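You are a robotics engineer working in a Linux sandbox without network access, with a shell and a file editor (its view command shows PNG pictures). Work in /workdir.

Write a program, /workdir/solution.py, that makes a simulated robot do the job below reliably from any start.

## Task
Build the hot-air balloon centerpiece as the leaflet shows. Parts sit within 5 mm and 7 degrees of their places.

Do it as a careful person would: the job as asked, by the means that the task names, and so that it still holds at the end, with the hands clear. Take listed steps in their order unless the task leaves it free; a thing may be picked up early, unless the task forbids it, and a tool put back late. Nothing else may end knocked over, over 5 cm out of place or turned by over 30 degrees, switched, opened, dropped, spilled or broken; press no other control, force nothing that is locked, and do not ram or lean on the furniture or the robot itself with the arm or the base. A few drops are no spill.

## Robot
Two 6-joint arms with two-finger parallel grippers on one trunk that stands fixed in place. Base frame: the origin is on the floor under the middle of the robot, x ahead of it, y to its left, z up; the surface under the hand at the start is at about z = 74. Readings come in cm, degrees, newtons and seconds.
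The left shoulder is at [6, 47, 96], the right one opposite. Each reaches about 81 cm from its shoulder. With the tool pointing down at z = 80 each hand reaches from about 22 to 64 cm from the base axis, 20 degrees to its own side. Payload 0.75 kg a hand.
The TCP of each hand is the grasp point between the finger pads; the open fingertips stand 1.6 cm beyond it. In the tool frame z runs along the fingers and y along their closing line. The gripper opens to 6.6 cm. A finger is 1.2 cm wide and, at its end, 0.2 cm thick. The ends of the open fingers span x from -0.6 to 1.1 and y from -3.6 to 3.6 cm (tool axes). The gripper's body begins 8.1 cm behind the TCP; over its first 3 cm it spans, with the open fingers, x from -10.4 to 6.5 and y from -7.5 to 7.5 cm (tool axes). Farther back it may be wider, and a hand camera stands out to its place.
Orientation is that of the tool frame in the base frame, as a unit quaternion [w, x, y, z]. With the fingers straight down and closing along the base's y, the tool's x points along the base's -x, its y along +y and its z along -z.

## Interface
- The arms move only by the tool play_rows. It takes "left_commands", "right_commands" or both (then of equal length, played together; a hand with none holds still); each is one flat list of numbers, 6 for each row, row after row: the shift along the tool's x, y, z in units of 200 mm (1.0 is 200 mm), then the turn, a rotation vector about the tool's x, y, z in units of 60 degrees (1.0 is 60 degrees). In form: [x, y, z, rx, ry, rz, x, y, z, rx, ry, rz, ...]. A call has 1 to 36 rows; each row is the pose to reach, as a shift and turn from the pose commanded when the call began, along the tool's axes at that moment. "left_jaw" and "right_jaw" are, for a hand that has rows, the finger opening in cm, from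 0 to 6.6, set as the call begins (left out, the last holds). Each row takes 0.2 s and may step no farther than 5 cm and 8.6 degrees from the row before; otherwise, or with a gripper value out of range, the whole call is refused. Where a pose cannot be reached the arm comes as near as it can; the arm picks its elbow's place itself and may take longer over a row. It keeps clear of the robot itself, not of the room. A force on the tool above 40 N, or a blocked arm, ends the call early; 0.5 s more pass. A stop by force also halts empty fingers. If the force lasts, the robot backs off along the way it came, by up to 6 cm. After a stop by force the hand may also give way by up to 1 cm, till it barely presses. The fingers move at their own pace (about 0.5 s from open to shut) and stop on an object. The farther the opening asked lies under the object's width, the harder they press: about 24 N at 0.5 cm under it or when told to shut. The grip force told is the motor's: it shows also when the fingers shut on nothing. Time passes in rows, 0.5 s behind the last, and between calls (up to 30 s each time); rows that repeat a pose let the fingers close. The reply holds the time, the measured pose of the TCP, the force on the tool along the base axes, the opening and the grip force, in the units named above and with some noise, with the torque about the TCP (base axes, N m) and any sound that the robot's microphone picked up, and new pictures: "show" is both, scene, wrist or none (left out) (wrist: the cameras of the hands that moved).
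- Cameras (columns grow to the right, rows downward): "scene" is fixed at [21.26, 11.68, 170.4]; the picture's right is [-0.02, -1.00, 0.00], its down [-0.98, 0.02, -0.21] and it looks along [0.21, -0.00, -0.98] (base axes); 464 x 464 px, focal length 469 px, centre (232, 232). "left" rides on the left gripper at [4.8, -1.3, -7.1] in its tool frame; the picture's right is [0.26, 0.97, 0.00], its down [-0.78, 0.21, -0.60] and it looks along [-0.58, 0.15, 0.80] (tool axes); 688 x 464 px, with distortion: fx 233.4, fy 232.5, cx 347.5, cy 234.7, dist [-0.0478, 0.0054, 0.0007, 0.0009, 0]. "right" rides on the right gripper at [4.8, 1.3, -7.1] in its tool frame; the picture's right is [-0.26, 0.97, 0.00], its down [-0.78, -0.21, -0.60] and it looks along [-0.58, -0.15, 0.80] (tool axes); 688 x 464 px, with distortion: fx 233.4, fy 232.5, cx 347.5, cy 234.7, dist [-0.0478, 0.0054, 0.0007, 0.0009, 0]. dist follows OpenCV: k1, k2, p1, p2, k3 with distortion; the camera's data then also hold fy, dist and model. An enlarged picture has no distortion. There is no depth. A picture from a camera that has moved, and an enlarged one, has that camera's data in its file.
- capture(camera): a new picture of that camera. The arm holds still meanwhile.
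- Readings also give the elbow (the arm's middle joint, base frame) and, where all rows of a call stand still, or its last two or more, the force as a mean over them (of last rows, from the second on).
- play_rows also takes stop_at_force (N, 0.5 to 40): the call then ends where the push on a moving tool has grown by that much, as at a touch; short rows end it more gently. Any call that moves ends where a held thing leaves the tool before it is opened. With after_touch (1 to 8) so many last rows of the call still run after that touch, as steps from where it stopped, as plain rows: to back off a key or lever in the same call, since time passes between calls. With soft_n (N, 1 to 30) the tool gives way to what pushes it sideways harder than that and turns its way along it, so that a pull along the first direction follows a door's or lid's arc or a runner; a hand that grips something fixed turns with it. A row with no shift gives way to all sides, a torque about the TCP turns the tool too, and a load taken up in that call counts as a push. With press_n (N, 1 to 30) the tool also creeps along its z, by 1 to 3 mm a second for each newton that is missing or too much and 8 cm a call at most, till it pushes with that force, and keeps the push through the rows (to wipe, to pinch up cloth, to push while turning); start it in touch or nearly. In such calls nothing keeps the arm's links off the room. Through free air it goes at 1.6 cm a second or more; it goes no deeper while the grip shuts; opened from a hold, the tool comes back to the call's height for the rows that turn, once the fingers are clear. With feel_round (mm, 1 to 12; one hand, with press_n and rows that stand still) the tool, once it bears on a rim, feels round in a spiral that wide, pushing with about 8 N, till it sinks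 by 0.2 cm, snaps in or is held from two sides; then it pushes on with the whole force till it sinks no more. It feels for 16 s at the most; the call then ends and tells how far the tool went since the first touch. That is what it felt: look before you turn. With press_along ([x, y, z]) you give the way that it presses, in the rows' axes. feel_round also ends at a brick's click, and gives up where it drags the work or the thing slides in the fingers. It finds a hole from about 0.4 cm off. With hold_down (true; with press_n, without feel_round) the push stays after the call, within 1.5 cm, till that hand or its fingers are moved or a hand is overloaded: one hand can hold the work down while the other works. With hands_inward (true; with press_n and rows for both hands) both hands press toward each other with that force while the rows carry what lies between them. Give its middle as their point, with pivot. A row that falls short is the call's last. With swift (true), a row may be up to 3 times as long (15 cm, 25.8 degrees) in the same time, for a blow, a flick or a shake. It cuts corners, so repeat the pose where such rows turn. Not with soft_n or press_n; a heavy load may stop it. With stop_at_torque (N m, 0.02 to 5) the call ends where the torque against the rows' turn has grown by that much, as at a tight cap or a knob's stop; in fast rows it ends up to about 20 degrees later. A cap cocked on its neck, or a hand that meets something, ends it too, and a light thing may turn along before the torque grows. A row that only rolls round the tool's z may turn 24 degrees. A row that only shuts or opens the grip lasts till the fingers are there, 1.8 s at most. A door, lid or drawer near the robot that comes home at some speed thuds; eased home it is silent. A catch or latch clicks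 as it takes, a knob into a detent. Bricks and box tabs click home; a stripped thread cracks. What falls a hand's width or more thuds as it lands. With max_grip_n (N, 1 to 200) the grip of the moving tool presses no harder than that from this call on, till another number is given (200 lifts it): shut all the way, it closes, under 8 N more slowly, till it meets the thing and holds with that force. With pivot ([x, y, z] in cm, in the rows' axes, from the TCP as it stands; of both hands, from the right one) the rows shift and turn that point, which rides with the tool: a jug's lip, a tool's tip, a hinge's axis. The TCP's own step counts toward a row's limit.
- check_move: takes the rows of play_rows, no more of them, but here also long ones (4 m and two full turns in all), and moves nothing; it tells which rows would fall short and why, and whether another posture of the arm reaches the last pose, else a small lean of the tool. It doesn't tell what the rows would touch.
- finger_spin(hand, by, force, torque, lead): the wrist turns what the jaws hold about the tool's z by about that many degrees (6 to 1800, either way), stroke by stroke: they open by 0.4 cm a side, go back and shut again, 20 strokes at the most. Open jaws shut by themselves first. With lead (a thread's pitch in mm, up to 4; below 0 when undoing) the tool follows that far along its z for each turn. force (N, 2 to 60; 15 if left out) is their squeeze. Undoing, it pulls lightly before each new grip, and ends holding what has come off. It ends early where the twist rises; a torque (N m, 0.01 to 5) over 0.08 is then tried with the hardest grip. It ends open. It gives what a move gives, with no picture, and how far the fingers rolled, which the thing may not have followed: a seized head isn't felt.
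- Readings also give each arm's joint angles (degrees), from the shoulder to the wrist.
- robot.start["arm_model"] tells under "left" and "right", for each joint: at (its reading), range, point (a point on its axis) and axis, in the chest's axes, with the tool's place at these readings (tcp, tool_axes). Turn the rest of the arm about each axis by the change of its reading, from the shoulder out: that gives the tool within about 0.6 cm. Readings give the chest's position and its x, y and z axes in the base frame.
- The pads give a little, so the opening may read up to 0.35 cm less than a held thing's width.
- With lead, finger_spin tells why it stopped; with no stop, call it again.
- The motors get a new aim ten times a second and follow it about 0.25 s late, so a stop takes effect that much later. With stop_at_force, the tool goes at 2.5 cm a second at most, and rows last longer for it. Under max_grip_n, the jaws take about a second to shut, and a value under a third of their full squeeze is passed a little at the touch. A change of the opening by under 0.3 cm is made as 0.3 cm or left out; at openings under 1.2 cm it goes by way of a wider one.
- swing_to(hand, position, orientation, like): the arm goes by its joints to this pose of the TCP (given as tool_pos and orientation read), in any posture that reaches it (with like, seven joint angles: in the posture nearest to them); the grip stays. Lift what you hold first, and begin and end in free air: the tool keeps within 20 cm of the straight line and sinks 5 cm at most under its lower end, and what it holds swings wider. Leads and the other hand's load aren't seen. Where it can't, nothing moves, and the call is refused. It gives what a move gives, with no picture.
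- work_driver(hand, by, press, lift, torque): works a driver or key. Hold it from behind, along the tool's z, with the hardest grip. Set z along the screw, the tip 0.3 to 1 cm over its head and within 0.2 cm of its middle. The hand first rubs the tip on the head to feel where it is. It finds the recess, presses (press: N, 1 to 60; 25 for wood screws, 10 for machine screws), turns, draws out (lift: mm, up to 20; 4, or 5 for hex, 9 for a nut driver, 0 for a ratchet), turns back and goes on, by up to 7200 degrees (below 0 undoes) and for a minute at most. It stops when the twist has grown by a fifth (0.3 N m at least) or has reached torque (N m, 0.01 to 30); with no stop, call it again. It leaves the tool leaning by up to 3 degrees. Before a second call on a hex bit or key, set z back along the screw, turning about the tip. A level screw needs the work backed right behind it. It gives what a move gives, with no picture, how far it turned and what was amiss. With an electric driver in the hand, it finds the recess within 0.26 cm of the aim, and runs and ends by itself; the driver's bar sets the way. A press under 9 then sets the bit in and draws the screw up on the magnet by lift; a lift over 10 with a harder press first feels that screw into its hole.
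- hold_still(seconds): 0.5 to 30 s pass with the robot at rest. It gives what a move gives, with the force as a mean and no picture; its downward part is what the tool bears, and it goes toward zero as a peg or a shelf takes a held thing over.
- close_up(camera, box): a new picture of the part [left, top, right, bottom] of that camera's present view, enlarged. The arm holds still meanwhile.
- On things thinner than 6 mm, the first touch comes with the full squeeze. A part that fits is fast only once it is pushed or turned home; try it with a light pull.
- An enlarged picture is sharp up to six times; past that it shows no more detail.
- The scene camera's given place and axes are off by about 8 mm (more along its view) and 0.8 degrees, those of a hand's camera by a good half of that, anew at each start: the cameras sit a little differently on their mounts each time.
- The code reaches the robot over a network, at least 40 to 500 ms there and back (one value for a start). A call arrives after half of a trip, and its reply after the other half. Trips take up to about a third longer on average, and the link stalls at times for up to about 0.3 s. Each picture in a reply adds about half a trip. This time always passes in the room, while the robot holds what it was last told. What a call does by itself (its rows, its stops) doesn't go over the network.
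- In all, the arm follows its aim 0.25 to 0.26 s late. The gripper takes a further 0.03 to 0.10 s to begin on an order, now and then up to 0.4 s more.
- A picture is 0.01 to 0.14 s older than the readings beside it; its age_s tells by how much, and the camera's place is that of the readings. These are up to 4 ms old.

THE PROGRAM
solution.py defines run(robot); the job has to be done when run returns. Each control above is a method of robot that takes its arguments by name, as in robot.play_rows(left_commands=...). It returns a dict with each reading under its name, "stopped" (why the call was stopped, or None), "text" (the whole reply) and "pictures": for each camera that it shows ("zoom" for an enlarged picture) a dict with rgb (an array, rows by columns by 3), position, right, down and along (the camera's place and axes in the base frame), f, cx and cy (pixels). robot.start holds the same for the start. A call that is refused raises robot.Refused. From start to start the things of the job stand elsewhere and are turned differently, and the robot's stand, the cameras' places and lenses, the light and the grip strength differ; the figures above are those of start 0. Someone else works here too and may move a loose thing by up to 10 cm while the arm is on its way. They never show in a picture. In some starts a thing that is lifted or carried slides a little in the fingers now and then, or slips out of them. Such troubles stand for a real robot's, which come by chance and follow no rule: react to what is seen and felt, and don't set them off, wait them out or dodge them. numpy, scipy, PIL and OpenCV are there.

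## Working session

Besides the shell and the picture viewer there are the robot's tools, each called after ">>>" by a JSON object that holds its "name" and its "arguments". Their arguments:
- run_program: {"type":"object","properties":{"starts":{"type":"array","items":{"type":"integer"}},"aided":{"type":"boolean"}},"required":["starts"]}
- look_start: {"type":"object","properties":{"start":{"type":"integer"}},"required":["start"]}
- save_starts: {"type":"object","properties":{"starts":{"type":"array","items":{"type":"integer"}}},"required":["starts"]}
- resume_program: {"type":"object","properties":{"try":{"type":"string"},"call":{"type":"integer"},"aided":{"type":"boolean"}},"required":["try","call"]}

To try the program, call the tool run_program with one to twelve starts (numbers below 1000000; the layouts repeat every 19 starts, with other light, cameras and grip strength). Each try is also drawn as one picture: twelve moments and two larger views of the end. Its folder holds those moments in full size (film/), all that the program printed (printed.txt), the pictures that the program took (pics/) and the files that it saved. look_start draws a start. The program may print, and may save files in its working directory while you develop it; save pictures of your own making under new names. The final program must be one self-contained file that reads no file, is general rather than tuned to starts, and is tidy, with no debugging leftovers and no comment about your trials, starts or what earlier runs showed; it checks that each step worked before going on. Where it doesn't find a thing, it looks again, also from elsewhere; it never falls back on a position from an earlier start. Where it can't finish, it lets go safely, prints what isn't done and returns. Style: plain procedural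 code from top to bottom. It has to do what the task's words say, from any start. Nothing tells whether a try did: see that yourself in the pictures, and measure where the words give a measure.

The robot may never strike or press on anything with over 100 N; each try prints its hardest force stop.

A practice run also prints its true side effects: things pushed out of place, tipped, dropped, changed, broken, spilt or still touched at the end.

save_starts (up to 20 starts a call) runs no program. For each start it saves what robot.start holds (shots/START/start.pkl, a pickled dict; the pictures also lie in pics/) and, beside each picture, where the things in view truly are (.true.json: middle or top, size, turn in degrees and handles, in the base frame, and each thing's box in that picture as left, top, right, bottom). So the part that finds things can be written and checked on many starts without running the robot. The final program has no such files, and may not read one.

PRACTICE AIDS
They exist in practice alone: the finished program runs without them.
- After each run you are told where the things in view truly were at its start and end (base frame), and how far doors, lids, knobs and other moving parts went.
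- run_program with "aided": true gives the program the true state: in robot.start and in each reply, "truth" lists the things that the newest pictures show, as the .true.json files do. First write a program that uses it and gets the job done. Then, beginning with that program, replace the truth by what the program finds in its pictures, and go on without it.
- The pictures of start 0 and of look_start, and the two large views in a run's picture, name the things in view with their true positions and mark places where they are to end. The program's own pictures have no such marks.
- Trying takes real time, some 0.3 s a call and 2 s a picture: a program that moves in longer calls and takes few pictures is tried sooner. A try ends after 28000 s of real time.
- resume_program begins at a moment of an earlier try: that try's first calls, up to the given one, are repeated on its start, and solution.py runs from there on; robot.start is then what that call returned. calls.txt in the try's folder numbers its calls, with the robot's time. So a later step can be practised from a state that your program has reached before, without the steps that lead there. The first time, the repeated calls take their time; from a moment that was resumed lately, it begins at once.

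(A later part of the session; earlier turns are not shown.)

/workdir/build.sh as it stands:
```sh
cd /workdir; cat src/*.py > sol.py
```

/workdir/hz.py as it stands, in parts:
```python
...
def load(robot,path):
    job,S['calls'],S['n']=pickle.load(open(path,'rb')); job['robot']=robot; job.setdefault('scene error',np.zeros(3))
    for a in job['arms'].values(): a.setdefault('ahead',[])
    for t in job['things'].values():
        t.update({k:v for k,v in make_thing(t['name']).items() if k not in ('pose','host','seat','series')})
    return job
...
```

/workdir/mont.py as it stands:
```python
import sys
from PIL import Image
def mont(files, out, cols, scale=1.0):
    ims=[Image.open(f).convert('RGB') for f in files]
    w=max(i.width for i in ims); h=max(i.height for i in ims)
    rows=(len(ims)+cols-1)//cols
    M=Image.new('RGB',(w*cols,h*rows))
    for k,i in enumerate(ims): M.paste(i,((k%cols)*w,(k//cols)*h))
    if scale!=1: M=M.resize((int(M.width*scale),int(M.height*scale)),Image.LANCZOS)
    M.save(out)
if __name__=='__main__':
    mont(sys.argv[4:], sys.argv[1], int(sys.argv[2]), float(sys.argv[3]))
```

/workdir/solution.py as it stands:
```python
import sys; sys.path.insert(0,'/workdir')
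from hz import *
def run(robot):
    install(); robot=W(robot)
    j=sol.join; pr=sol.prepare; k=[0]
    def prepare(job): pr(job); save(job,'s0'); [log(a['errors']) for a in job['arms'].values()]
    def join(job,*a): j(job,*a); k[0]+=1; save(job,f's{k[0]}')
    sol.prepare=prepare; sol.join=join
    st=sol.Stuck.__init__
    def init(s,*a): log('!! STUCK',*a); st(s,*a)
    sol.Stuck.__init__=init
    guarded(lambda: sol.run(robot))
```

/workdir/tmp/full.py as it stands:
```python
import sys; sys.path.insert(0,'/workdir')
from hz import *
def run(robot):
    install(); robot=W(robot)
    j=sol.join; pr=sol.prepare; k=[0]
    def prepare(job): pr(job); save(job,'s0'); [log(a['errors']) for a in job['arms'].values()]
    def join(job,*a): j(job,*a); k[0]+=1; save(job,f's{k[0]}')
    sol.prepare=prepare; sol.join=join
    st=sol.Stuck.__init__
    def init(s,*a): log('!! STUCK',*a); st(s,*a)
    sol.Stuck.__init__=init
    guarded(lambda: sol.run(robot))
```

```bash
cd /workdir; cat > tmp/cams.py <<'EOF'
import pickle,glob,sys,numpy as np
lo=int(sys.argv[1]); thr=float(sys.argv[2]) if len(sys.argv)>2 else 0
for f in sorted(glob.glob('shots/*/start.pkl'),key=lambda f:int(f.split('/')[1])):
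    n=int(f.split('/')[1])
    if n<lo: continue
    s=pickle.load(open(f,'rb')); p=s['pictures']['scene']; a=np.degrees(np.arccos(-p['along'][2]))
    m=[s['pictures'][k]['rgb'].mean() for k in ('scene','left','right')]
    if a>=thr: print(n,n%19,'look %.0f'%a,np.round(p['position']),'f %.0f'%p['f'],p['rgb'].shape[:2],'mean',np.round(m))
EOF
python3 tmp/cams.py 140
```

```text
140 7 look 11 [ 23.   4. 175.] f 437 (464, 464) mean [64. 75. 79.]
141 8 look 19 [ 16.  12. 169.] f 490 (464, 464) mean [80. 83. 80.]
142 9 look 73 [ 14. -78. 110.] f 625 (464, 464) mean [89. 71. 79.]
143 10 look 55 [-43. -55. 155.] f 637 (464, 464) mean [65. 57. 66.]
144 11 look 17 [ -1. -13. 201.] f 637 (464, 464) mean [78. 60. 76.]
145 12 look 7 [ 21.  -3. 174.] f 443 (464, 464) mean [64. 76. 62.]
146 13 look 11 [ 26. -20. 172.] f 430 (464, 464) mean [76. 60. 85.]
147 14 look 20 [ 10. -20. 165.] f 445 (464, 464) mean [72. 73. 67.]
148 15 look 18 [ 10. -23. 173.] f 464 (464, 464) mean [80. 65. 87.]
149 16 look 17 [ 13.  33. 204.] f 637 (464, 464) mean [75. 67. 78.]
150 17 look 19 [ 16. -10. 167.] f 492 (464, 464) mean [72. 75. 76.]
151 18 look 23 [ 11.  26. 172.] f 430 (464, 464) mean [80. 72. 73.]
152 0 look 20 [ 28. -12. 169.] f 470 (464, 464) mean [79. 71. 69.]
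153 1 look 19 [ -1.  -6. 202.] f 637 (464, 464) mean [76. 70. 84.]
154 2 look 14 [ 18.   2. 174.] f 510 (464, 464) mean [73. 60. 99.]
155 3 look 13 [ 32. -12. 170.] f 469 (464, 464) mean [79. 66. 78.]
156 4 look 9 [ 22.   3. 174.] f 401 (464, 464) mean [93. 69. 78.]
157 5 look 19 [ 28. -26. 171.] f 467 (464, 464) mean [76. 50. 68.]
158 6 look 16 [ 11.  16. 169.] f 486 (464, 464) mean [77. 75. 70.]
159 7 look 10 [ 27.  18. 177.] f 436 (464, 464) mean [98. 76. 74.]
```

>>> {"name": "save_starts", "arguments": {"starts": [160,161,162,163,164,165,166,167,168,169,170,171,172,173,174,175,176,177,178,179]}}

```text
shots/160: start.pkl, pics/000_scene.true.json, pics/000_right.true.json, pics/000_left.true.json
shots/161: start.pkl, pics/000_scene.true.json, pics/000_right.true.json, pics/000_left.true.json
shots/162: start.pkl, pics/000_scene.true.json, pics/000_right.true.json, pics/000_left.true.json
shots/163: start.pkl, pics/000_scene.true.json, pics/000_right.true.json, pics/000_left.true.json
shots/164: start.pkl, pics/000_scene.true.json, pics/000_right.true.json, pics/000_left.true.json
shots/165: start.pkl, pics/000_scene.true.json, pics/000_right.true.json, pics/000_left.true.json
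shots/166: start.pkl, pics/000_scene.true.json, pics/000_right.true.json, pics/000_left.true.json
shots/167: start.pkl, pics/000_scene.true.json, pics/000_right.true.json, pics/000_left.true.json
shots/168: start.pkl, pics/000_scene.true.json, pics/000_right.true.json, pics/000_left.true.json
shots/169: start.pkl, pics/000_scene.true.json, pics/000_right.true.json, pics/000_left.true.json
shots/170: start.pkl, pics/000_scene.true.json, pics/000_right.true.json, pics/000_left.true.json
shots/171: start.pkl, pics/000_scene.true.json, pics/000_right.true.json, pics/000_left.true.json
shots/172: start.pkl, pics/000_scene.true.json, pics/000_right.true.json, pics/000_left.true.json
shots/173: start.pkl, pics/000_scene.true.json, pics/000_right.true.json, pics/000_left.true.json
shots/174: start.pkl, pics/000_scene.true.json, pics/000_right.true.json, pics/000_left.true.json
shots/175: start.pkl, pics/000_scene.true.json, pics/000_right.true.json, pics/000_left.true.json
shots/176: start.pkl, pics/000_scene.true.json, pics/000_right.true.json, pics/000_left.true.json
shots/177: start.pkl, pics/000_scene.true.json, pics/000_right.true.json, pics/000_left.true.json
shots/178: start.pkl, pics/000_scene.true.json, pics/000_right.true.json, pics/000_left.true.json
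shots/179: start.pkl, pics/000_scene.true.json, pics/000_right.true.json, pics/000_left.true.json
```

>>> {"name": "save_starts", "arguments": {"starts": [180,181,182,183,184,185,186,187,188,189,190,191,192,193,194,195,196,197,198,199]}}

```text
shots/180: start.pkl, pics/000_scene.true.json, pics/000_right.true.json, pics/000_left.true.json
shots/181: start.pkl, pics/000_scene.true.json, pics/000_right.true.json, pics/000_left.true.json
shots/182: start.pkl, pics/000_scene.true.json, pics/000_right.true.json, pics/000_left.true.json
shots/183: start.pkl, pics/000_scene.true.json, pics/000_right.true.json, pics/000_left.true.json
shots/184: start.pkl, pics/000_scene.true.json, pics/000_right.true.json, pics/000_left.true.json
shots/185: start.pkl, pics/000_scene.true.json, pics/000_right.true.json, pics/000_left.true.json
shots/186: start.pkl, pics/000_scene.true.json, pics/000_right.true.json, pics/000_left.true.json
shots/187: start.pkl, pics/000_scene.true.json, pics/000_right.true.json, pics/000_left.true.json
shots/188: start.pkl, pics/000_scene.true.json, pics/000_right.true.json, pics/000_left.true.json
shots/189: start.pkl, pics/000_scene.true.json, pics/000_right.true.json, pics/000_left.true.json
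shots/190: start.pkl, pics/000_scene.true.json, pics/000_right.true.json, pics/000_left.true.json
shots/191: start.pkl, pics/000_scene.true.json, pics/000_right.true.json, pics/000_left.true.json
shots/192: start.pkl, pics/000_scene.true.json, pics/000_right.true.json, pics/000_left.true.json
shots/193: start.pkl, pics/000_scene.true.json, pics/000_right.true.json, pics/000_left.true.json
shots/194: start.pkl, pics/000_scene.true.json, pics/000_right.true.json, pics/000_left.true.json
shots/195: start.pkl, pics/000_scene.true.json, pics/000_right.true.json, pics/000_left.true.json
shots/196: start.pkl, pics/000_scene.true.json, pics/000_right.true.json, pics/000_left.true.json
shots/197: start.pkl, pics/000_scene.true.json, pics/000_right.true.json, pics/000_left.true.json
shots/198: start.pkl, pics/000_scene.true.json, pics/000_right.true.json, pics/000_left.true.json
shots/199: start.pkl, pics/000_scene.true.json, pics/000_right.true.json, pics/000_left.true.json
```

>>> {"name": "save_starts", "arguments": {"starts": [200,201,202,203,204,205,206,207,208,209,210,211,212,213,214,215,216,217,218,219]}}

```text
shots/200: start.pkl, pics/000_scene.true.json, pics/000_right.true.json, pics/000_left.true.json
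shots/201: start.pkl, pics/000_scene.true.json, pics/000_right.true.json, pics/000_left.true.json
shots/202: start.pkl, pics/000_scene.true.json, pics/000_right.true.json, pics/000_left.true.json
shots/203: start.pkl, pics/000_scene.true.json, pics/000_right.true.json, pics/000_left.true.json
shots/204: start.pkl, pics/000_scene.true.json, pics/000_right.true.json, pics/000_left.true.json
shots/205: start.pkl, pics/000_scene.true.json, pics/000_right.true.json, pics/000_left.true.json
shots/206: start.pkl, pics/000_scene.true.json, pics/000_right.true.json, pics/000_left.true.json
shots/207: start.pkl, pics/000_scene.true.json, pics/000_right.true.json, pics/000_left.true.json
shots/208: start.pkl, pics/000_scene.true.json, pics/000_right.true.json, pics/000_left.true.json
shots/209: start.pkl, pics/000_scene.true.json, pics/000_right.true.json, pics/000_left.true.json
shots/210: start.pkl, pics/000_scene.true.json, pics/000_right.true.json, pics/000_left.true.json
shots/211: start.pkl, pics/000_scene.true.json, pics/000_right.true.json, pics/000_left.true.json
shots/212: start.pkl, pics/000_scene.true.json, pics/000_right.true.json, pics/000_left.true.json
shots/213: start.pkl, pics/000_scene.true.json, pics/000_right.true.json, pics/000_left.true.json
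shots/214: start.pkl, pics/000_scene.true.json, pics/000_right.true.json, pics/000_left.true.json
shots/215: start.pkl, pics/000_scene.true.json, pics/000_right.true.json, pics/000_left.true.json
shots/216: start.pkl, pics/000_scene.true.json, pics/000_right.true.json, pics/000_left.true.json
shots/217: start.pkl, pics/000_scene.true.json, pics/000_right.true.json, pics/000_left.true.json
shots/218: start.pkl, pics/000_scene.true.json, pics/000_right.true.json, pics/000_left.true.json
shots/219: start.pkl, pics/000_scene.true.json, pics/000_right.true.json, pics/000_left.true.json
```

>>> {"name": "save_starts", "arguments": {"starts": [220,221,222,223,224,225,226,227,228,229,230,231,232,233,234,235,236,237,238,239]}}

```text
shots/220: start.pkl, pics/000_scene.true.json, pics/000_right.true.json, pics/000_left.true.json
shots/221: start.pkl, pics/000_scene.true.json, pics/000_right.true.json, pics/000_left.true.json
shots/222: start.pkl, pics/000_scene.true.json, pics/000_right.true.json, pics/000_left.true.json
shots/223: start.pkl, pics/000_scene.true.json, pics/000_right.true.json, pics/000_left.true.json
shots/224: start.pkl, pics/000_scene.true.json, pics/000_right.true.json, pics/000_left.true.json
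shots/225: start.pkl, pics/000_scene.true.json, pics/000_right.true.json, pics/000_left.true.json
shots/226: start.pkl, pics/000_scene.true.json, pics/000_right.true.json, pics/000_left.true.json
shots/227: start.pkl, pics/000_scene.true.json, pics/000_right.true.json, pics/000_left.true.json
shots/228: start.pkl, pics/000_scene.true.json, pics/000_right.true.json, pics/000_left.true.json
shots/229: start.pkl, pics/000_scene.true.json, pics/000_right.true.json, pics/000_left.true.json
shots/230: start.pkl, pics/000_scene.true.json, pics/000_right.true.json, pics/000_left.true.json
shots/231: start.pkl, pics/000_scene.true.json, pics/000_right.true.json, pics/000_left.true.json
shots/232: start.pkl, pics/000_scene.true.json, pics/000_right.true.json, pics/000_left.true.json
shots/233: start.pkl, pics/000_scene.true.json, pics/000_right.true.json, pics/000_left.true.json
shots/234: start.pkl, pics/000_scene.true.json, pics/000_right.true.json, pics/000_left.true.json
shots/235: start.pkl, pics/000_scene.true.json, pics/000_right.true.json, pics/000_left.true.json
shots/236: start.pkl, pics/000_scene.true.json, pics/000_right.true.json, pics/000_left.true.json
shots/237: start.pkl, pics/000_scene.true.json, pics/000_right.true.json, pics/000_left.true.json
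shots/238: start.pkl, pics/000_scene.true.json, pics/000_right.true.json, pics/000_left.true.json
shots/239: start.pkl, pics/000_scene.true.json, pics/000_right.true.json, pics/000_left.true.json
```

```bash
cd /workdir; python3 tmp/cams.py 140 30
```

```text
142 9 look 73 [ 14. -78. 110.] f 625 (464, 464) mean [89. 71. 79.]
143 10 look 55 [-43. -55. 155.] f 637 (464, 464) mean [65. 57. 66.]
190 0 look 49 [ 22. -48. 146.] f 436 (464, 464) mean [79. 64. 61.]
192 2 look 75 [-19. -49. 113.] f 486 (464, 464) mean [81. 93. 89.]
```

```bash
cd /workdir; cat > tmp/cams2.py <<'EOF'
import pickle,glob,sys,numpy as np,cv2
R={}
for f in glob.glob('shots/*/start.pkl'):
    n=int(f.split('/')[1])
    if n<140: continue
    s=pickle.load(open(f,'rb')); r={}
    for k in ('scene','left','right'):
        im=s['pictures'][k]['rgb'].astype(np.float32); g=im.mean(2)
        green=(im[...,1]>im[...,0]*1.1)&(im[...,1]>im[...,2]*1.02)&(g>25)
        m=np.median(im[green],0) if green.sum()>500 else np.full(3,np.nan)
        r[k+' lum']=m[1]; r[k+' r/g']=m[0]/m[1]; r[k+' b/g']=m[2]/m[1]
        r[k+' noise']=np.median(np.abs(g-cv2.blur(g,(3,3)))[green]) if green.sum()>500 else np.nan
        r[k+' f']=s['pictures'][k]['f']
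    r['chest z']=s['chest position'][2]; r['chest x']=s['chest position'][0]
    R[n]=r
for k in r:
    v=sorted((R[n][k],n) for n in R if np.isfinite(R[n][k]))
    print(k,len(v),'low',[(round(float(a),2),n) for a,n in v[:3]],'med %.2f'%v[len(v)//2][0],'high',[(round(float(a),2),n) for a,n in v[-3:]])
EOF
python3 tmp/cams2.py; python3 mont.py tmp/m.png 4 0.6 shots/{142,143,190,192}/pics/000_scene.png
```

```text
scene lum 100 low [(73.0, 140), (73.0, 234), (75.0, 182)] med 90.00 high [(114.0, 237), (115.0, 221), (122.0, 203)]
scene r/g 100 low [(0.69, 195), (0.71, 187), (0.73, 145)] med 0.82 high [(0.88, 201), (0.89, 213), (0.89, 223)]
scene b/g 100 low [(0.74, 213), (0.76, 165), (0.76, 153)] med 0.86 high [(0.93, 174), (0.95, 187), (0.96, 195)]
scene noise 100 low [(0.37, 183), (0.37, 221), (0.37, 230)] med 0.70 high [(1.26, 140), (1.33, 226), (1.44, 192)]
scene f 100 low [(367.0, 214), (374.9, 203), (393.3, 233)] med 468.60 high [(637.4, 221), (637.4, 224), (637.4, 238)]
left lum 100 low [(65.0, 181), (66.0, 143), (67.0, 157)] med 87.00 high [(110.0, 238), (113.0, 192), (118.0, 221)]
left r/g 100 low [(0.73, 168), (0.76, 174), (0.76, 210)] med 0.82 high [(0.88, 209), (0.88, 194), (0.91, 181)]
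left b/g 100 low [(0.75, 194), (0.75, 181), (0.76, 172)] med 0.85 high [(0.92, 231), (0.94, 174), (0.94, 201)]
left noise 100 low [(0.3, 165), (0.33, 180), (0.33, 202)] med 0.59 high [(1.19, 215), (1.22, 148), (1.22, 184)]
left f 100 low [(233.4, 140), (233.4, 141), (233.4, 142)] med 233.40 high [(233.4, 237), (233.4, 238), (233.4, 239)]
right lum 100 low [(75.0, 173), (75.0, 205), (77.0, 197)] med 95.00 high [(123.0, 228), (124.0, 154), (125.0, 223)]
right r/g 100 low [(0.75, 174), (0.76, 149), (0.77, 188)] med 0.82 high [(0.89, 167), (0.89, 213), (0.9, 182)]
right b/g 100 low [(0.76, 194), (0.76, 182), (0.78, 172)] med 0.86 high [(0.92, 231), (0.93, 174), (0.94, 212)]
right noise 100 low [(0.33, 208), (0.33, 145), (0.33, 168)] med 0.59 high [(1.26, 222), (1.26, 146), (1.26, 218)]
right f 100 low [(233.4, 140), (233.4, 141), (233.4, 142)] med 233.40 high [(233.4, 237), (233.4, 238), (233.4, 239)]
chest z 100 low [(95.97, 204), (95.98, 159), (95.98, 198)] med 96.00 high [(96.02, 212), (96.02, 228), (96.03, 169)]
chest x 100 low [(-0.02, 142), (-0.02, 150), (-0.02, 160)] med 0.00 high [(0.02, 218), (0.02, 231), (0.03, 195)]
```

View /workdir/tmp/m.png

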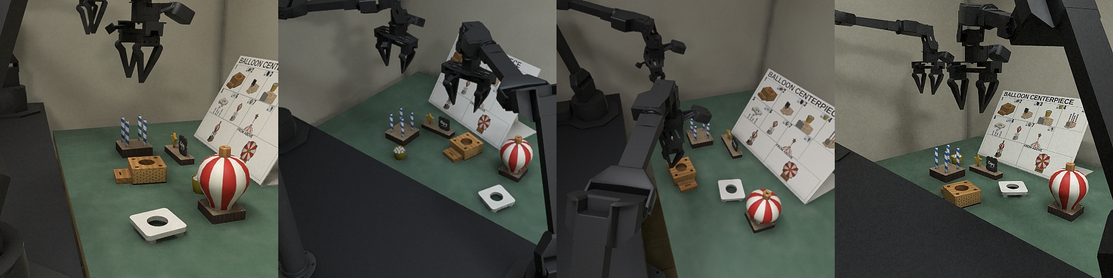

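```bash
cd /workdir; cp tmp/full.py solution.py; rm -rf runs/01* runs/02[0-7]*/w*.pkl; df -h /workdir | tail -1
```

```text
/dev/vda        252G   22G   61G  26% /
```

>>> {"name": "run_program", "arguments": {"starts": [129,142,143,190,192,195,213,181,221,174,194,214], "aided": true}}

```text
start 129: the program ran to its end; ended at 1194 s after 451 calls; force stops 0; side effects: none; picture: runs/041_start129/film.png
truly, at the start (base frame, cm): wooden balloon basket middle [42.4, 2.6, 76.0], turned 9.0 degrees; yellow mint cup middle [58.0, 28.0, 75.7], turned -167.0 degrees; wide blue straw middle [38.9, 26.6, 79.4], turned -90.0 degrees; wide blue straw middle [44.1, 26.6, 79.4], turned -90.0 degrees; wide blue straw middle [38.9, 21.4, 79.4], turned -90.0 degrees; wide blue straw middle [44.1, 21.4, 79.4], turned -90.0 degrees; white balloon collar middle [35.5, -26.1, 74.9], turned 8.0 degrees; striped paper balloon middle [48.0, -17.5, 81.3], turned -90.0 degrees; gold star topper middle [52.5, 19.8, 77.4], turned -90.0 degrees; small chalkboard middle [52.5, 13.2, 77.9], turned -90.0 degrees
truly, at the end (base frame, cm): wooden balloon basket middle [33.8, 0.6, 76.0], turned -31.0 degrees; yellow mint cup middle [34.7, 2.3, 77.9], turned 161.0 degrees; wide blue straw middle [33.7, 6.0, 79.8], turned -99.0 degrees; wide blue straw middle [38.5, 3.2, 79.8], turned -125.0 degrees; wide blue straw middle [30.8, 1.2, 79.8], turned -118.0 degrees; wide blue straw middle [35.7, -1.6, 79.8], turned -117.0 degrees; white balloon collar middle [34.7, 2.2, 84.6], turned 59.0 degrees; striped paper balloon middle [34.8, 2.2, 90.9], turned -31.0 degrees; gold star topper middle [34.8, 2.2, 98.7], turned -31.0 degrees; small chalkboard middle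 [31.4, -3.4, 77.7], turned -31.0 degrees; pink cart wheel middle [29.5, -49.3, 79.1], turned -90.0 degrees
The centerpiece is built.

start 142: the program ran to its end; ended at 1344 s after 465 calls; force stops 0; side effects: none; picture: runs/041_start142/film.png
truly, at the start (base frame, cm): wooden balloon basket middle [37.5, 4.6, 76.0], turned -97.0 degrees; yellow mint cup middle [48.7, -6.9, 75.7], turned 138.0 degrees; wide blue straw middle [38.9, 26.6, 79.4], turned -90.0 degrees; wide blue straw middle [44.1, 26.6, 79.4], turned -90.0 degrees; wide blue straw middle [38.9, 21.4, 79.4], turned -90.0 degrees; wide blue straw middle [44.1, 21.4, 79.4], turned -90.0 degrees; white balloon collar middle [34.0, -19.9, 74.9], turned -80.0 degrees; striped paper balloon middle [48.0, -17.5, 81.3], turned -90.0 degrees; gold star topper middle [52.5, 19.8, 77.4], turned -90.0 degrees; small chalkboard middle [52.5, 13.2, 77.9], turned -90.0 degrees
truly, at the end (base frame, cm): wooden balloon basket middle [33.4, 0.0, 76.0], turned -30.0 degrees; yellow mint cup middle [34.3, 1.6, 77.9], turned -108.0 degrees; wide blue straw middle [33.3, 5.4, 79.8], turned -126.0 degrees; wide blue straw middle [38.2, 2.6, 79.8], turned -125.0 degrees; wide blue straw middle [30.5, 0.6, 79.8], turned -97.0 degrees; wide blue straw middle [35.4, -2.2, 79.8], turned -117.0 degrees; white balloon collar middle [34.4, 1.6, 84.6], turned -120.0 degrees; striped paper balloon middle [34.3, 1.5, 90.9], turned -29.0 degrees; gold star topper middle [34.3, 1.6, 98.7], turned -30.0 degrees; small chalkboard middle [31.1, -4.1, 77.7], turned -31.0 degrees
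The centerpiece is built.

start 143: the program ran to its end; ended at 1123 s after 450 calls; force stops 0; side effects: none; picture: runs/041_start143/film.png
truly, at the start (base frame, cm): wooden balloon basket middle [46.8, 1.4, 76.0], turned -107.0 degrees; yellow mint cup middle [31.5, 16.5, 75.7], turned -106.0 degrees; wide blue straw middle [38.9, 26.6, 79.4], turned -90.0 degrees; wide blue straw middle [44.1, 26.6, 79.4], turned -90.0 degrees; wide blue straw middle [38.9, 21.4, 79.4], turned -90.0 degrees; wide blue straw middle [44.1, 21.4, 79.4], turned -90.0 degrees; white balloon collar middle [33.4, -19.7, 74.9], turned 65.0 degrees; striped paper balloon middle [48.0, -17.5, 81.3], turned -90.0 degrees; gold star topper middle [52.5, 19.8, 77.4], turned -90.0 degrees; small chalkboard middle [52.5, 13.2, 77.9], turned -90.0 degrees; leaflet middle [70.7, 9.4, 87.3], turned -107.0 degrees
truly, at the end (base frame, cm): wooden balloon basket middle [33.5, 0.4, 76.0], turned -30.0 degrees; yellow mint cup middle [34.4, 2.1, 77.9], turned -105.0 degrees; wide blue straw middle [33.4, 5.8, 79.8], turned -96.0 degrees; wide blue straw middle [38.2, 3.0, 79.8], turned -96.0 degrees; wide blue straw middle [30.6, 1.0, 79.8], turned -116.0 degrees; wide blue straw middle [35.4, -1.8, 79.8], turned -97.0 degrees; white balloon collar middle [34.4, 2.0, 84.6], turned 60.0 degrees; striped paper balloon middle [34.5, 2.0, 90.9], turned -28.0 degrees; gold star topper middle [34.5, 2.0, 98.7], turned -31.0 degrees; small chalkboard middle [31.1, -3.6, 77.7], turned -30.0 degrees
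The centerpiece is built.

start 190: the program ran to its end; ended at 1133 s after 457 calls; force stops 0; side effects: none; picture: runs/041_start190/film.png
truly, at the start (base frame, cm): wooden balloon basket middle [34.8, 10.7, 76.0], turned 6.0 degrees; yellow mint cup middle [33.8, 30.9, 75.7], turned 61.0 degrees; wide blue straw middle [43.9, 31.6, 79.4], turned -90.0 degrees; wide blue straw middle [49.1, 31.6, 79.4], turned -90.0 degrees; wide blue straw middle [43.9, 26.4, 79.4], turned -90.0 degrees; wide blue straw middle [49.1, 26.4, 79.4], turned -90.0 degrees; white balloon collar middle [48.8, 0.2, 74.9], turned 168.0 degrees; striped paper balloon middle [53.0, -12.5, 81.3], turned -90.0 degrees; gold star topper middle [57.5, 24.8, 77.4], turned -90.0 degrees; small chalkboard middle [57.5, 18.2, 77.9], turned -90.0 degrees
truly, at the end (base frame, cm): wooden balloon basket middle [33.6, -0.4, 76.0], turned -31.0 degrees; yellow mint cup middle [34.6, 1.1, 77.9], turned 41.0 degrees; wide blue straw middle [33.6, 5.0, 79.8], turned -126.0 degrees; wide blue straw middle [38.4, 2.1, 79.8], turned -126.0 degrees; wide blue straw middle [30.7, 0.2, 79.8], turned -126.0 degrees; wide blue straw middle [35.5, -2.7, 79.8], turned -125.0 degrees; white balloon collar middle [34.5, 1.1, 84.6], turned 149.0 degrees; striped paper balloon middle [34.6, 1.1, 90.9], turned -32.0 degrees; gold star topper middle [34.6, 1.1, 98.7], turned -31.0 degrees; small chalkboard middle [31.2, -4.4, 77.7], turned -32.0 degrees
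The centerpiece is built.

start 192: the program ran to its end; ended at 1238 s after 459 calls; force stops 0; side effects: none; picture: runs/041_start192/film.png
truly, at the start (base frame, cm): wooden balloon basket middle [32.9, 8.5, 76.0], turned 166.0 degrees; yellow mint cup middle [51.7, 30.6, 75.7], turned 6.0 degrees; wide blue straw middle [38.9, 26.6, 79.4], turned -90.0 degrees; wide blue straw middle [44.1, 26.6, 79.4], turned -90.0 degrees; wide blue straw middle [38.9, 21.4, 79.4], turned -90.0 degrees; wide blue straw middle [44.1, 21.4, 79.4], turned -90.0 degrees; white balloon collar middle [47.7, 0.2, 74.9], turned 138.0 degrees; striped paper balloon middle [48.0, -17.5, 81.3], turned -90.0 degrees; gold star topper middle [52.5, 19.8, 77.4], turned -90.0 degrees; small chalkboard middle [52.5, 13.2, 77.9], turned -90.0 degrees; leaflet middle [74.0, 11.3, 87.3], turned -93.0 degrees
truly, at the end (base frame, cm): wooden balloon basket middle [33.5, 0.6, 76.0], turned -31.0 degrees; yellow mint cup middle [34.4, 2.3, 77.9], turned -1.0 degrees; wide blue straw middle [33.4, 6.0, 79.8], turned -98.0 degrees; wide blue straw middle [38.3, 3.2, 79.8], turned -124.0 degrees; wide blue straw middle [30.6, 1.2, 79.8], turned -117.0 degrees; wide blue straw middle [35.4, -1.6, 79.8], turned -98.0 degrees; white balloon collar middle [34.4, 2.2, 84.6], turned 149.0 degrees; striped paper balloon middle [34.4, 2.2, 90.9], turned -32.0 degrees; gold star topper middle [34.4, 2.2, 98.7], turned -31.0 degrees; small chalkboard middle [31.1, -3.3, 77.7], turned -31.0 degrees
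The centerpiece is built.

start 195: the program ran to its end; ended at 1319 s after 469 calls; force stops 0; side effects: none; picture: runs/041_start195/film.png
truly, at the start (base frame, cm): wooden balloon basket middle [35.8, 3.2, 76.0], turned -99.0 degrees; yellow mint cup middle [58.8, 18.6, 75.7], turned 1.0 degrees; wide blue straw middle [38.9, 26.6, 79.4], turned -90.0 degrees; wide blue straw middle [44.1, 26.6, 79.4], turned -90.0 degrees; wide blue straw middle [38.9, 21.4, 79.4], turned -90.0 degrees; wide blue straw middle [44.1, 21.4, 79.4], turned -90.0 degrees; white balloon collar middle [35.2, -24.0, 74.9], turned -129.0 degrees; striped paper balloon middle [48.0, -17.5, 81.3], turned -90.0 degrees; gold star topper middle [52.5, 19.8, 77.4], turned -90.0 degrees; small chalkboard middle [52.5, 13.2, 77.9], turned -90.0 degrees
truly, at the end (base frame, cm): wooden balloon basket middle [33.3, 0.6, 76.0], turned -30.0 degrees; yellow mint cup middle [34.1, 2.3, 77.9], turned -19.0 degrees; wide blue straw middle [33.2, 6.1, 79.8], turned -123.0 degrees; wide blue straw middle [38.0, 3.3, 79.8], turned -123.0 degrees; wide blue straw middle [30.4, 1.2, 79.8], turned -96.0 degrees; wide blue straw middle [35.2, -1.6, 79.8], turned -98.0 degrees; white balloon collar middle [34.2, 2.2, 84.6], turned -30.0 degrees; striped paper balloon middle [34.1, 2.2, 90.9], turned -31.0 degrees; gold star topper middle [34.1, 2.2, 98.7], turned -30.0 degrees; small chalkboard middle [31.0, -3.4, 77.7], turned -30.0 degrees; pink cart wheel middle [29.5, -49.3, 79.1], turned -90.0 degrees
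The centerpiece is built.

start 213: the program ran to its end; ended at 1149 s after 446 calls; force stops 0; side effects: none; picture: runs/041_start213/film.png
truly, at the start (base frame, cm): wooden balloon basket middle [35.7, 8.7, 76.0], turned 97.0 degrees; yellow mint cup middle [47.8, 0.3, 75.7], turned -152.0 degrees; wide blue straw middle [38.9, 26.6, 79.4], turned -90.0 degrees; wide blue straw middle [44.1, 26.6, 79.4], turned -90.0 degrees; wide blue straw middle [38.9, 21.4, 79.4], turned -90.0 degrees; wide blue straw middle [44.1, 21.4, 79.4], turned -90.0 degrees; white balloon collar middle [34.0, -27.5, 74.9], turned 76.0 degrees; striped paper balloon middle [48.0, -17.5, 81.3], turned -90.0 degrees; gold star topper middle [52.5, 19.8, 77.4], turned -90.0 degrees; small chalkboard middle [52.5, 13.2, 77.9], turned -90.0 degrees; leaflet middle [72.9, 3.0, 87.3], turned -93.0 degrees
truly, at the end (base frame, cm): wooden balloon basket middle [33.7, 0.9, 76.0], turned -30.0 degrees; yellow mint cup middle [34.6, 2.6, 77.9], turned -170.0 degrees; wide blue straw middle [33.6, 6.3, 79.8], turned -94.0 degrees; wide blue straw middle [38.4, 3.5, 79.8], turned -96.0 degrees; wide blue straw middle [30.8, 1.5, 79.8], turned -116.0 degrees; wide blue straw middle [35.6, -1.3, 79.8], turned -117.0 degrees; white balloon collar middle [34.6, 2.5, 84.6], turned 60.0 degrees; striped paper balloon middle [34.6, 2.4, 90.9], turned -31.0 degrees; gold star topper middle [34.6, 2.4, 98.7], turned -31.0 degrees; small chalkboard middle [31.3, -3.1, 77.7], turned -31.0 degrees; pink cart wheel middle [29.5, -49.3, 79.1], turned -90.0 degrees; white cart upright middle [48.0, -50.0, 81.7], turned -90.0 degrees
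The centerpiece is built.

start 181: the program ran to its end; ended at 1230 s after 441 calls; force stops 0; side effects: none; picture: runs/041_start181/film.png
truly, at the start (base frame, cm): wooden balloon basket middle [46.8, 1.4, 76.0], turned -107.0 degrees; yellow mint cup middle [31.5, 16.5, 75.7], turned -106.0 degrees; wide blue straw middle [38.9, 26.6, 79.4], turned -90.0 degrees; wide blue straw middle [44.1, 26.6, 79.4], turned -90.0 degrees; wide blue straw middle [38.9, 21.4, 79.4], turned -90.0 degrees; wide blue straw middle [44.1, 21.4, 79.4], turned -90.0 degrees; white balloon collar middle [33.4, -19.7, 74.9], turned 65.0 degrees; striped paper balloon middle [48.0, -17.5, 81.3], turned -90.0 degrees; gold star topper middle [52.5, 19.8, 77.4], turned -90.0 degrees; small chalkboard middle [52.5, 13.2, 77.9], turned -90.0 degrees; leaflet middle [70.7, 9.4, 87.3], turned -107.0 degrees
truly, at the end (base frame, cm): wooden balloon basket middle [33.5, 0.7, 76.0], turned -31.0 degrees; yellow mint cup middle [34.4, 2.3, 77.9], turned -106.0 degrees; wide blue straw middle [33.5, 6.1, 79.8], turned -97.0 degrees; wide blue straw middle [38.3, 3.3, 79.8], turned -96.0 degrees; wide blue straw middle [30.6, 1.3, 79.8], turned -116.0 degrees; wide blue straw middle [35.5, -1.5, 79.8], turned -116.0 degrees; white balloon collar middle [34.5, 2.3, 84.6], turned 150.0 degrees; striped paper balloon middle [34.5, 2.3, 90.9], turned -31.0 degrees; gold star topper middle [34.5, 2.3, 98.7], turned -31.0 degrees; small chalkboard middle [31.2, -3.3, 77.7], turned -31.0 degrees
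The centerpiece is built.

start 221: the program ran to its end; ended at 1232 s after 479 calls; force stops 0; side effects: none; picture: runs/041_start221/film.png
truly, at the start (base frame, cm): wooden balloon basket middle [47.6, 2.8, 76.0], turned 70.0 degrees; yellow mint cup middle [33.5, 0.3, 75.7], turned 133.0 degrees; wide blue straw middle [38.9, 26.6, 79.4], turned -90.0 degrees; wide blue straw middle [44.1, 26.6, 79.4], turned -90.0 degrees; wide blue straw middle [38.9, 21.4, 79.4], turned -90.0 degrees; wide blue straw middle [44.1, 21.4, 79.4], turned -90.0 degrees; white balloon collar middle [31.7, -17.7, 74.9], turned 168.0 degrees; striped paper balloon middle [48.0, -17.5, 81.3], turned -90.0 degrees; gold star topper middle [52.5, 19.8, 77.4], turned -90.0 degrees; small chalkboard middle [52.5, 13.2, 77.9], turned -90.0 degrees; leaflet middle [70.5, 9.4, 87.3], turned -76.0 degrees
truly, at the end (base frame, cm): wooden balloon basket middle [33.8, 0.7, 76.0], turned -30.0 degrees; yellow mint cup middle [34.8, 2.4, 77.9], turned 126.0 degrees; wide blue straw middle [33.7, 6.1, 79.8], turned -96.0 degrees; wide blue straw middle [38.6, 3.3, 79.8], turned -125.0 degrees; wide blue straw middle [30.9, 1.2, 79.8], turned -114.0 degrees; wide blue straw middle [35.8, -1.5, 79.8], turned -113.0 degrees; white balloon collar middle [34.8, 2.3, 84.6], turned 150.0 degrees; striped paper balloon middle [34.7, 2.4, 90.9], turned -30.0 degrees; gold star topper middle [34.7, 2.4, 98.7], turned -30.0 degrees; small chalkboard middle [31.5, -3.3, 77.7], turned -29.0 degrees; pink cart wheel middle [29.5, -49.3, 79.1], turned -90.0 degrees
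The centerpiece is built.

start 174: the program ran to its end; ended at 1142 s after 440 calls; force stops 0; side effects: none; picture: runs/041_start174/film.png
truly, at the start (base frame, cm): wooden balloon basket middle [40.9, 12.9, 76.0], turned 53.0 degrees; yellow mint cup middle [35.3, 32.7, 75.7], turned 68.0 degrees; wide blue straw middle [43.9, 31.6, 79.4], turned -90.0 degrees; wide blue straw middle [49.1, 31.6, 79.4], turned -90.0 degrees; wide blue straw middle [43.9, 26.4, 79.4], turned -90.0 degrees; wide blue straw middle [49.1, 26.4, 79.4], turned -90.0 degrees; white balloon collar middle [40.0, -7.9, 74.9], turned -129.0 degrees; striped paper balloon middle [53.0, -12.5, 81.3], turned -90.0 degrees; gold star topper middle [57.5, 24.8, 77.4], turned -90.0 degrees; small chalkboard middle [57.5, 18.2, 77.9], turned -90.0 degrees; leaflet middle [75.7, 10.6, 87.3], turned -74.0 degrees
truly, at the end (base frame, cm): wooden balloon basket middle [32.1, 0.6, 76.0], turned -28.0 degrees; yellow mint cup middle [33.0, 2.3, 77.9], turned 29.0 degrees; wide blue straw middle [31.9, 6.0, 79.8], turned -122.0 degrees; wide blue straw middle [36.8, 3.4, 79.8], turned -123.0 degrees; wide blue straw middle [29.2, 1.1, 79.8], turned -144.0 degrees; wide blue straw middle [34.1, -1.6, 79.8], turned -144.0 degrees; white balloon collar middle [33.0, 2.2, 84.6], turned -119.0 degrees; striped paper balloon middle [33.1, 2.3, 90.9], turned -29.0 degrees; gold star topper middle [33.1, 2.3, 98.7], turned -28.0 degrees; small chalkboard middle [29.9, -3.5, 77.7], turned -29.0 degrees; pink cart wheel middle [34.5, -44.3, 79.1], turned -90.0 degrees; white scalloped rail middle [40.5, -49.5, 76.5], turned -90.0 degrees
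The centerpiece is built.

start 194: the program ran to its end; ended at 1131 s after 444 calls; force stops 0; side effects: none; picture: runs/041_start194/film.png
truly, at the start (base frame, cm): wooden balloon basket middle [35.7, 8.7, 76.0], turned 97.0 degrees; yellow mint cup middle [47.8, 0.3, 75.7], turned -152.0 degrees; wide blue straw middle [38.9, 26.6, 79.4], turned -90.0 degrees; wide blue straw middle [44.1, 26.6, 79.4], turned -90.0 degrees; wide blue straw middle [38.9, 21.4, 79.4], turned -90.0 degrees; wide blue straw middle [44.1, 21.4, 79.4], turned -90.0 degrees; white balloon collar middle [34.0, -27.5, 74.9], turned 76.0 degrees; striped paper balloon middle [48.0, -17.5, 81.3], turned -90.0 degrees; gold star topper middle [52.5, 19.8, 77.4], turned -90.0 degrees; small chalkboard middle [52.5, 13.2, 77.9], turned -90.0 degrees
truly, at the end (base frame, cm): wooden balloon basket middle [33.9, 0.4, 76.0], turned -30.0 degrees; yellow mint cup middle [34.9, 2.1, 77.9], turned -162.0 degrees; wide blue straw middle [33.8, 5.9, 79.8], turned -114.0 degrees; wide blue straw middle [38.6, 3.1, 79.8], turned -97.0 degrees; wide blue straw middle [31.0, 1.0, 79.8], turned -117.0 degrees; wide blue straw middle [35.9, -1.8, 79.8], turned -115.0 degrees; white balloon collar middle [34.8, 2.0, 84.6], turned 60.0 degrees; striped paper balloon middle [34.8, 2.0, 90.9], turned -30.0 degrees; gold star topper middle [34.8, 2.1, 98.7], turned -30.0 degrees; small chalkboard middle [31.6, -3.6, 77.7], turned -30.0 degrees; pink cart wheel middle [29.5, -49.3, 79.1], turned -90.0 degrees
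The centerpiece is built.

start 214: the program ran to its end; ended at 1060 s after 437 calls; force stops 0; side effects: none; picture: runs/041_start214/film.png
truly, at the start (base frame, cm): wooden balloon basket middle [35.8, 3.2, 76.0], turned -99.0 degrees; yellow mint cup middle [58.8, 18.6, 75.7], turned 1.0 degrees; wide blue straw middle [38.9, 26.6, 79.4], turned -90.0 degrees; wide blue straw middle [44.1, 26.6, 79.4], turned -90.0 degrees; wide blue straw middle [38.9, 21.4, 79.4], turned -90.0 degrees; wide blue straw middle [44.1, 21.4, 79.4], turned -90.0 degrees; white balloon collar middle [35.2, -24.0, 74.9], turned -129.0 degrees; striped paper balloon middle [48.0, -17.5, 81.3], turned -90.0 degrees; gold star topper middle [52.5, 19.8, 77.4], turned -90.0 degrees; small chalkboard middle [52.5, 13.2, 77.9], turned -90.0 degrees
truly, at the end (base frame, cm): wooden balloon basket middle [33.2, 0.5, 76.0], turned -31.0 degrees; yellow mint cup middle [34.1, 2.1, 77.9], turned -14.0 degrees; wide blue straw middle [33.2, 5.9, 79.8], turned -124.0 degrees; wide blue straw middle [38.0, 3.1, 79.8], turned -125.0 degrees; wide blue straw middle [30.3, 1.2, 79.8], turned -98.0 degrees; wide blue straw middle [35.1, -1.7, 79.8], turned -99.0 degrees; white balloon collar middle [34.2, 2.1, 84.6], turned -121.0 degrees; striped paper balloon middle [34.1, 2.1, 90.9], turned -31.0 degrees; gold star topper middle [34.2, 2.0, 98.7], turned -32.0 degrees; small chalkboard middle [30.8, -3.5, 77.7], turned -31.0 degrees; pink cart wheel middle [29.5, -49.3, 79.1], turned -90.0 degrees
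The centerpiece is built.
```

```bash
cd /workdir; python3 sm.py 041 420; sh build.sh; cp sol.py solution.py; cp sol.py tmp/sol_v3.py; awk 'length>120' solution.py | wc -l; head -12 solution.py; grep -n -i -E "open\(|pickle|truth|import " solution.py; python3 - <<'EOF'
import ast,re
s=open('/workdir/solution.py').read(); t=ast.parse(s)
names=[n.name for n in t.body if isinstance(n,(ast.FunctionDef,ast.ClassDef))]+[x.id for n in t.body if isinstance(n,ast.Assign) for tg in n.targets for x in ast.walk(tg) if isinstance(x,ast.Name)]
print('unused:',[n for n in names if len(re.findall(r'\b'+n+r'\b',s))<2]); print('dups:',[n for n in set(names) if names.count(n)>1])
EOF
```

```text
041_start129 | prep: down@55 locate@61 | s3: travelF@262
041_start142 | prep: down@68 locate@74
041_start143 | prep: down@55 locate@61 | s2: travelF@221 travelF@221
041_start174 | prep: down@54 locate@60
041_start181 | prep: down@56 locate@62
041_start190 | prep: down@55 locate@61 | s1: enterF@207 | balloon: slide[-0.17, 0.02, -0.03, -1.23, -0.3, -6.34]@395
041_start192 | prep: down@56 locate@63
041_start194 | prep: down@61 locate@67
041_start195 | prep: [STOPPED stopped in row 9 (left hand): the held thing left]@52 pickF@55 locate@55 huntT@63 down@75 locate@81 | collar: [STOPPED stopped in row 5 (right hand): the held thing lef]@352 pickF@355 locate@355 huntT@363
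041_start213 | prep: down@57 locate@63
041_start214 | prep: down@55 locate@61
041_start221 | prep: down@57 locate@63 down@81 locate@87 | collar: travelF@369
0
from itertools import islice, product

import cv2
import numpy as np
from scipy.spatial.distance import cdist
from scipy.spatial.transform import Rotation

TABLE = 74.0
UP = np.array([0.0, 0.0, 1.0])
SIDES = ("left", "right")


1:from itertools import islice, product
3:import cv2
4:import numpy as np
5:from scipy.spatial.distance import cdist
6:from scipy.spatial.transform import Rotation
unused: ['on_level', 'run']
dups: []
```

```bash
cd /workdir; ls; ls src; grep -n "on_level\|sight" src/*; cat build.sh; cat ed.py
```

```text
__pycache__
build.sh
cal1.py
cal2.py
cal3.py
devlib.py
dv.py
ed.py
hz.py
last.sh
lg.sh
lv.sh
mont.py
pics
plot.py
runs
shots
sm.py
sol.py
solution.py
src
start0
tmp
vis0.py
10_base.py
20_arm.py
30_move.py
35_room.py
40_see.py
42_edges.py
50_parts.py
60_cal.py
70_find.py
75_hunt.py
80_handle.py
85_insert.py
90_main.py
src/35_room.py:90:def in_sight(eye, points, balls, things):
src/35_room.py:181:        seen = in_sight((T @ camera)[:3, 3], points, balls, standing(job, *but))
src/40_see.py:48:def sight(view, pixels):
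src/40_see.py:54:def on_level(view, pixels, height):
src/40_see.py:55:    rays, eye = sight(view, pixels), view["pose"][:3, 3]
src/42_edges.py:181:    free = in_picture(view, project(view, points)) & in_sight(view["pose"][:3, 3], points, view["balls"], others)
src/50_parts.py:68:    return only(BASKET_EDGES, in_sight(eye, BASKET_EDGES[:, :3], np.zeros((0, 4)), [BASKET_SHAPE]))
src/50_parts.py:102:    seams = only(seams, in_sight(eye, SEAMS[:, :3], np.zeros((0, 4)), [KNOB_SHAPE]))
src/60_cal.py:3:# A fix is a hand camera's sighting of a thing that stands level at a known height. The fixes of one
src/60_cal.py:17:def add_fix(job, arm, view, sighting, series):
src/60_cal.py:18:    noise = np.linalg.inv(sighting["knowledge"] + 1e-4 * np.eye(6)) + np.diag([0.05] * 3 + [0.12] * 3) ** 2
src/60_cal.py:19:    noise[:3, :3] += np.eye(3) * sighting["thing"]["slack"] ** 2
src/60_cal.py:20:    job["fixes"].append({"arm": arm, "q": view["q"], "seen": inv(view["pose"]) @ sighting["found"], "series": series,
src/70_find.py:54:        sighting = fit(job, [wide], [body(guess, spread)], capture=0.6)
src/70_find.py:55:        if sighting["share"] < 0.36 or sighting["in view"] < 0.3:
src/70_find.py:57:        closer, best = zoom(job, arm, outline(thing, sighting["found"]), 4), 0.0
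src/70_find.py:60:            close = fit(job, [narrow], [body(dict(thing, pose=turned(sighting["found"], turn)), spread)], 4)
src/70_find.py:125:    """The sighting of a thing within span of where it is thought to be, or None."""
src/70_find.py:126:    sighting = fit(job, [view], [body(thing, spread)])
src/70_find.py:128:        if sighting["share"] < 0.78:
src/70_find.py:132:            sighting = max(sighting, other, key=lambda each: each["share"])
src/70_find.py:133:    unmoved = norm(step_to(thing["pose"], sighting["found"])[:3]) < 0.35
src/70_find.py:134:    clear = sighting["share"] > (0.52 if unmoved else 0.62) and sighting["in view"] > 0.2
src/70_find.py:135:    return sighting if clear and not taken(job, thing, sighting["found"]) else None
src/70_find.py:141:    sighting = refine(job, view, thing, span, STANDING) or refine(job, view, thing, 0.5, LEANING)
src/70_find.py:142:    if sighting:
src/70_find.py:143:        set_pose(job, thing, sighting["found"])
src/70_find.py:144:    return bool(sighting)
src/70_find.py:164:def check_porch(job, view, sighting):
src/70_find.py:165:    """The basket's body looks the same from all four sides. Turns a sighting if the porch shows on another side."""
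src/70_find.py:166:    if sighting["thing"]["kind"] == "basket" and sighting["share"] < 0.88:
src/70_find.py:168:            guess = dict(sighting["thing"], pose=sighting["found"] @ pose(turn=(0, 0, turn)))
src/70_find.py:169:            other = fit(job, [view], [body(guess, sighting["spread"][:6])])
src/70_find.py:170:            if other["share"] > 0.82 and other["hits"] > sighting["hits"] + 12:
src/70_find.py:172:    return sighting
src/70_find.py:182:    sighting = refine(job, view, thing, span, (1, 1, 1, 4, 4, 5))
src/70_find.py:183:    if not sighting:
src/70_find.py:185:    sighting = check_porch(job, view, sighting)
src/70_find.py:186:    level = levelled(sighting["found"])
src/70_find.py:191:    add_fix(job, arm, view, sighting, thing["series"])
src/80_handle.py:131:    """Brings the open fingers to a thing by sight. Tells whether they are round it."""
cd /workdir; cat src/*.py > sol.py
def sub(f,a,b,n=1):
    f=f if '.py' in f else __import__('glob').glob(f'/workdir/src/{f}_*')[0]
    s=open(f).read(); assert s.count(a)>=1,(f,a); open(f,'w').write(s.replace(a,b) if n==0 else s.replace(a,b,n))
def cut(f,a,b,new=''):
    f=f if '.py' in f else __import__('glob').glob(f'/workdir/src/{f}_*')[0]
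    s=open(f).read(); i=s.index(a); j=s.index(b,i+1) if b else len(s); open(f,'w').write(s[:i]+new+s[j:])
```

```bash
cd /workdir; sed -n 40,64p src/40_see.py; grep -n "[^_a-z]sight(" src/*
```

```text
    return make_view(job, job["robot"].close_up(camera=name, box=box)["pictures"]["zoom"], arm)


def project(view, points):
    local = (points - view["pose"][:3, 3]) @ view["pose"][:3, :3]
    return local[..., :2] / np.maximum(local[..., 2:], 0.1) * view["f"] + view["centre"]


def sight(view, pixels):
    """The directions in which the camera sees these pixels."""
    flat = (np.asarray(pixels, float) - view["centre"]) / view["f"]
    return unit(np.concatenate([flat, np.ones_like(flat[..., :1])], -1) @ view["pose"][:3, :3].T)


def on_level(view, pixels, height):
    rays, eye = sight(view, pixels), view["pose"][:3, 3]
    return eye + rays * (height - eye[2]) / np.minimum(rays[..., 2:], -1e-3)


def pixels_per_cm(view, place):
    return view["f"] / max(3.0, (place - view["pose"][:3, 3]) @ view["pose"][:3, 2])


def blurred(view, sigma):
    key = round(sigma, 1)
src/40_see.py:48:def sight(view, pixels):
src/40_see.py:55:    rays, eye = sight(view, pixels), view["pose"][:3, 3]
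```

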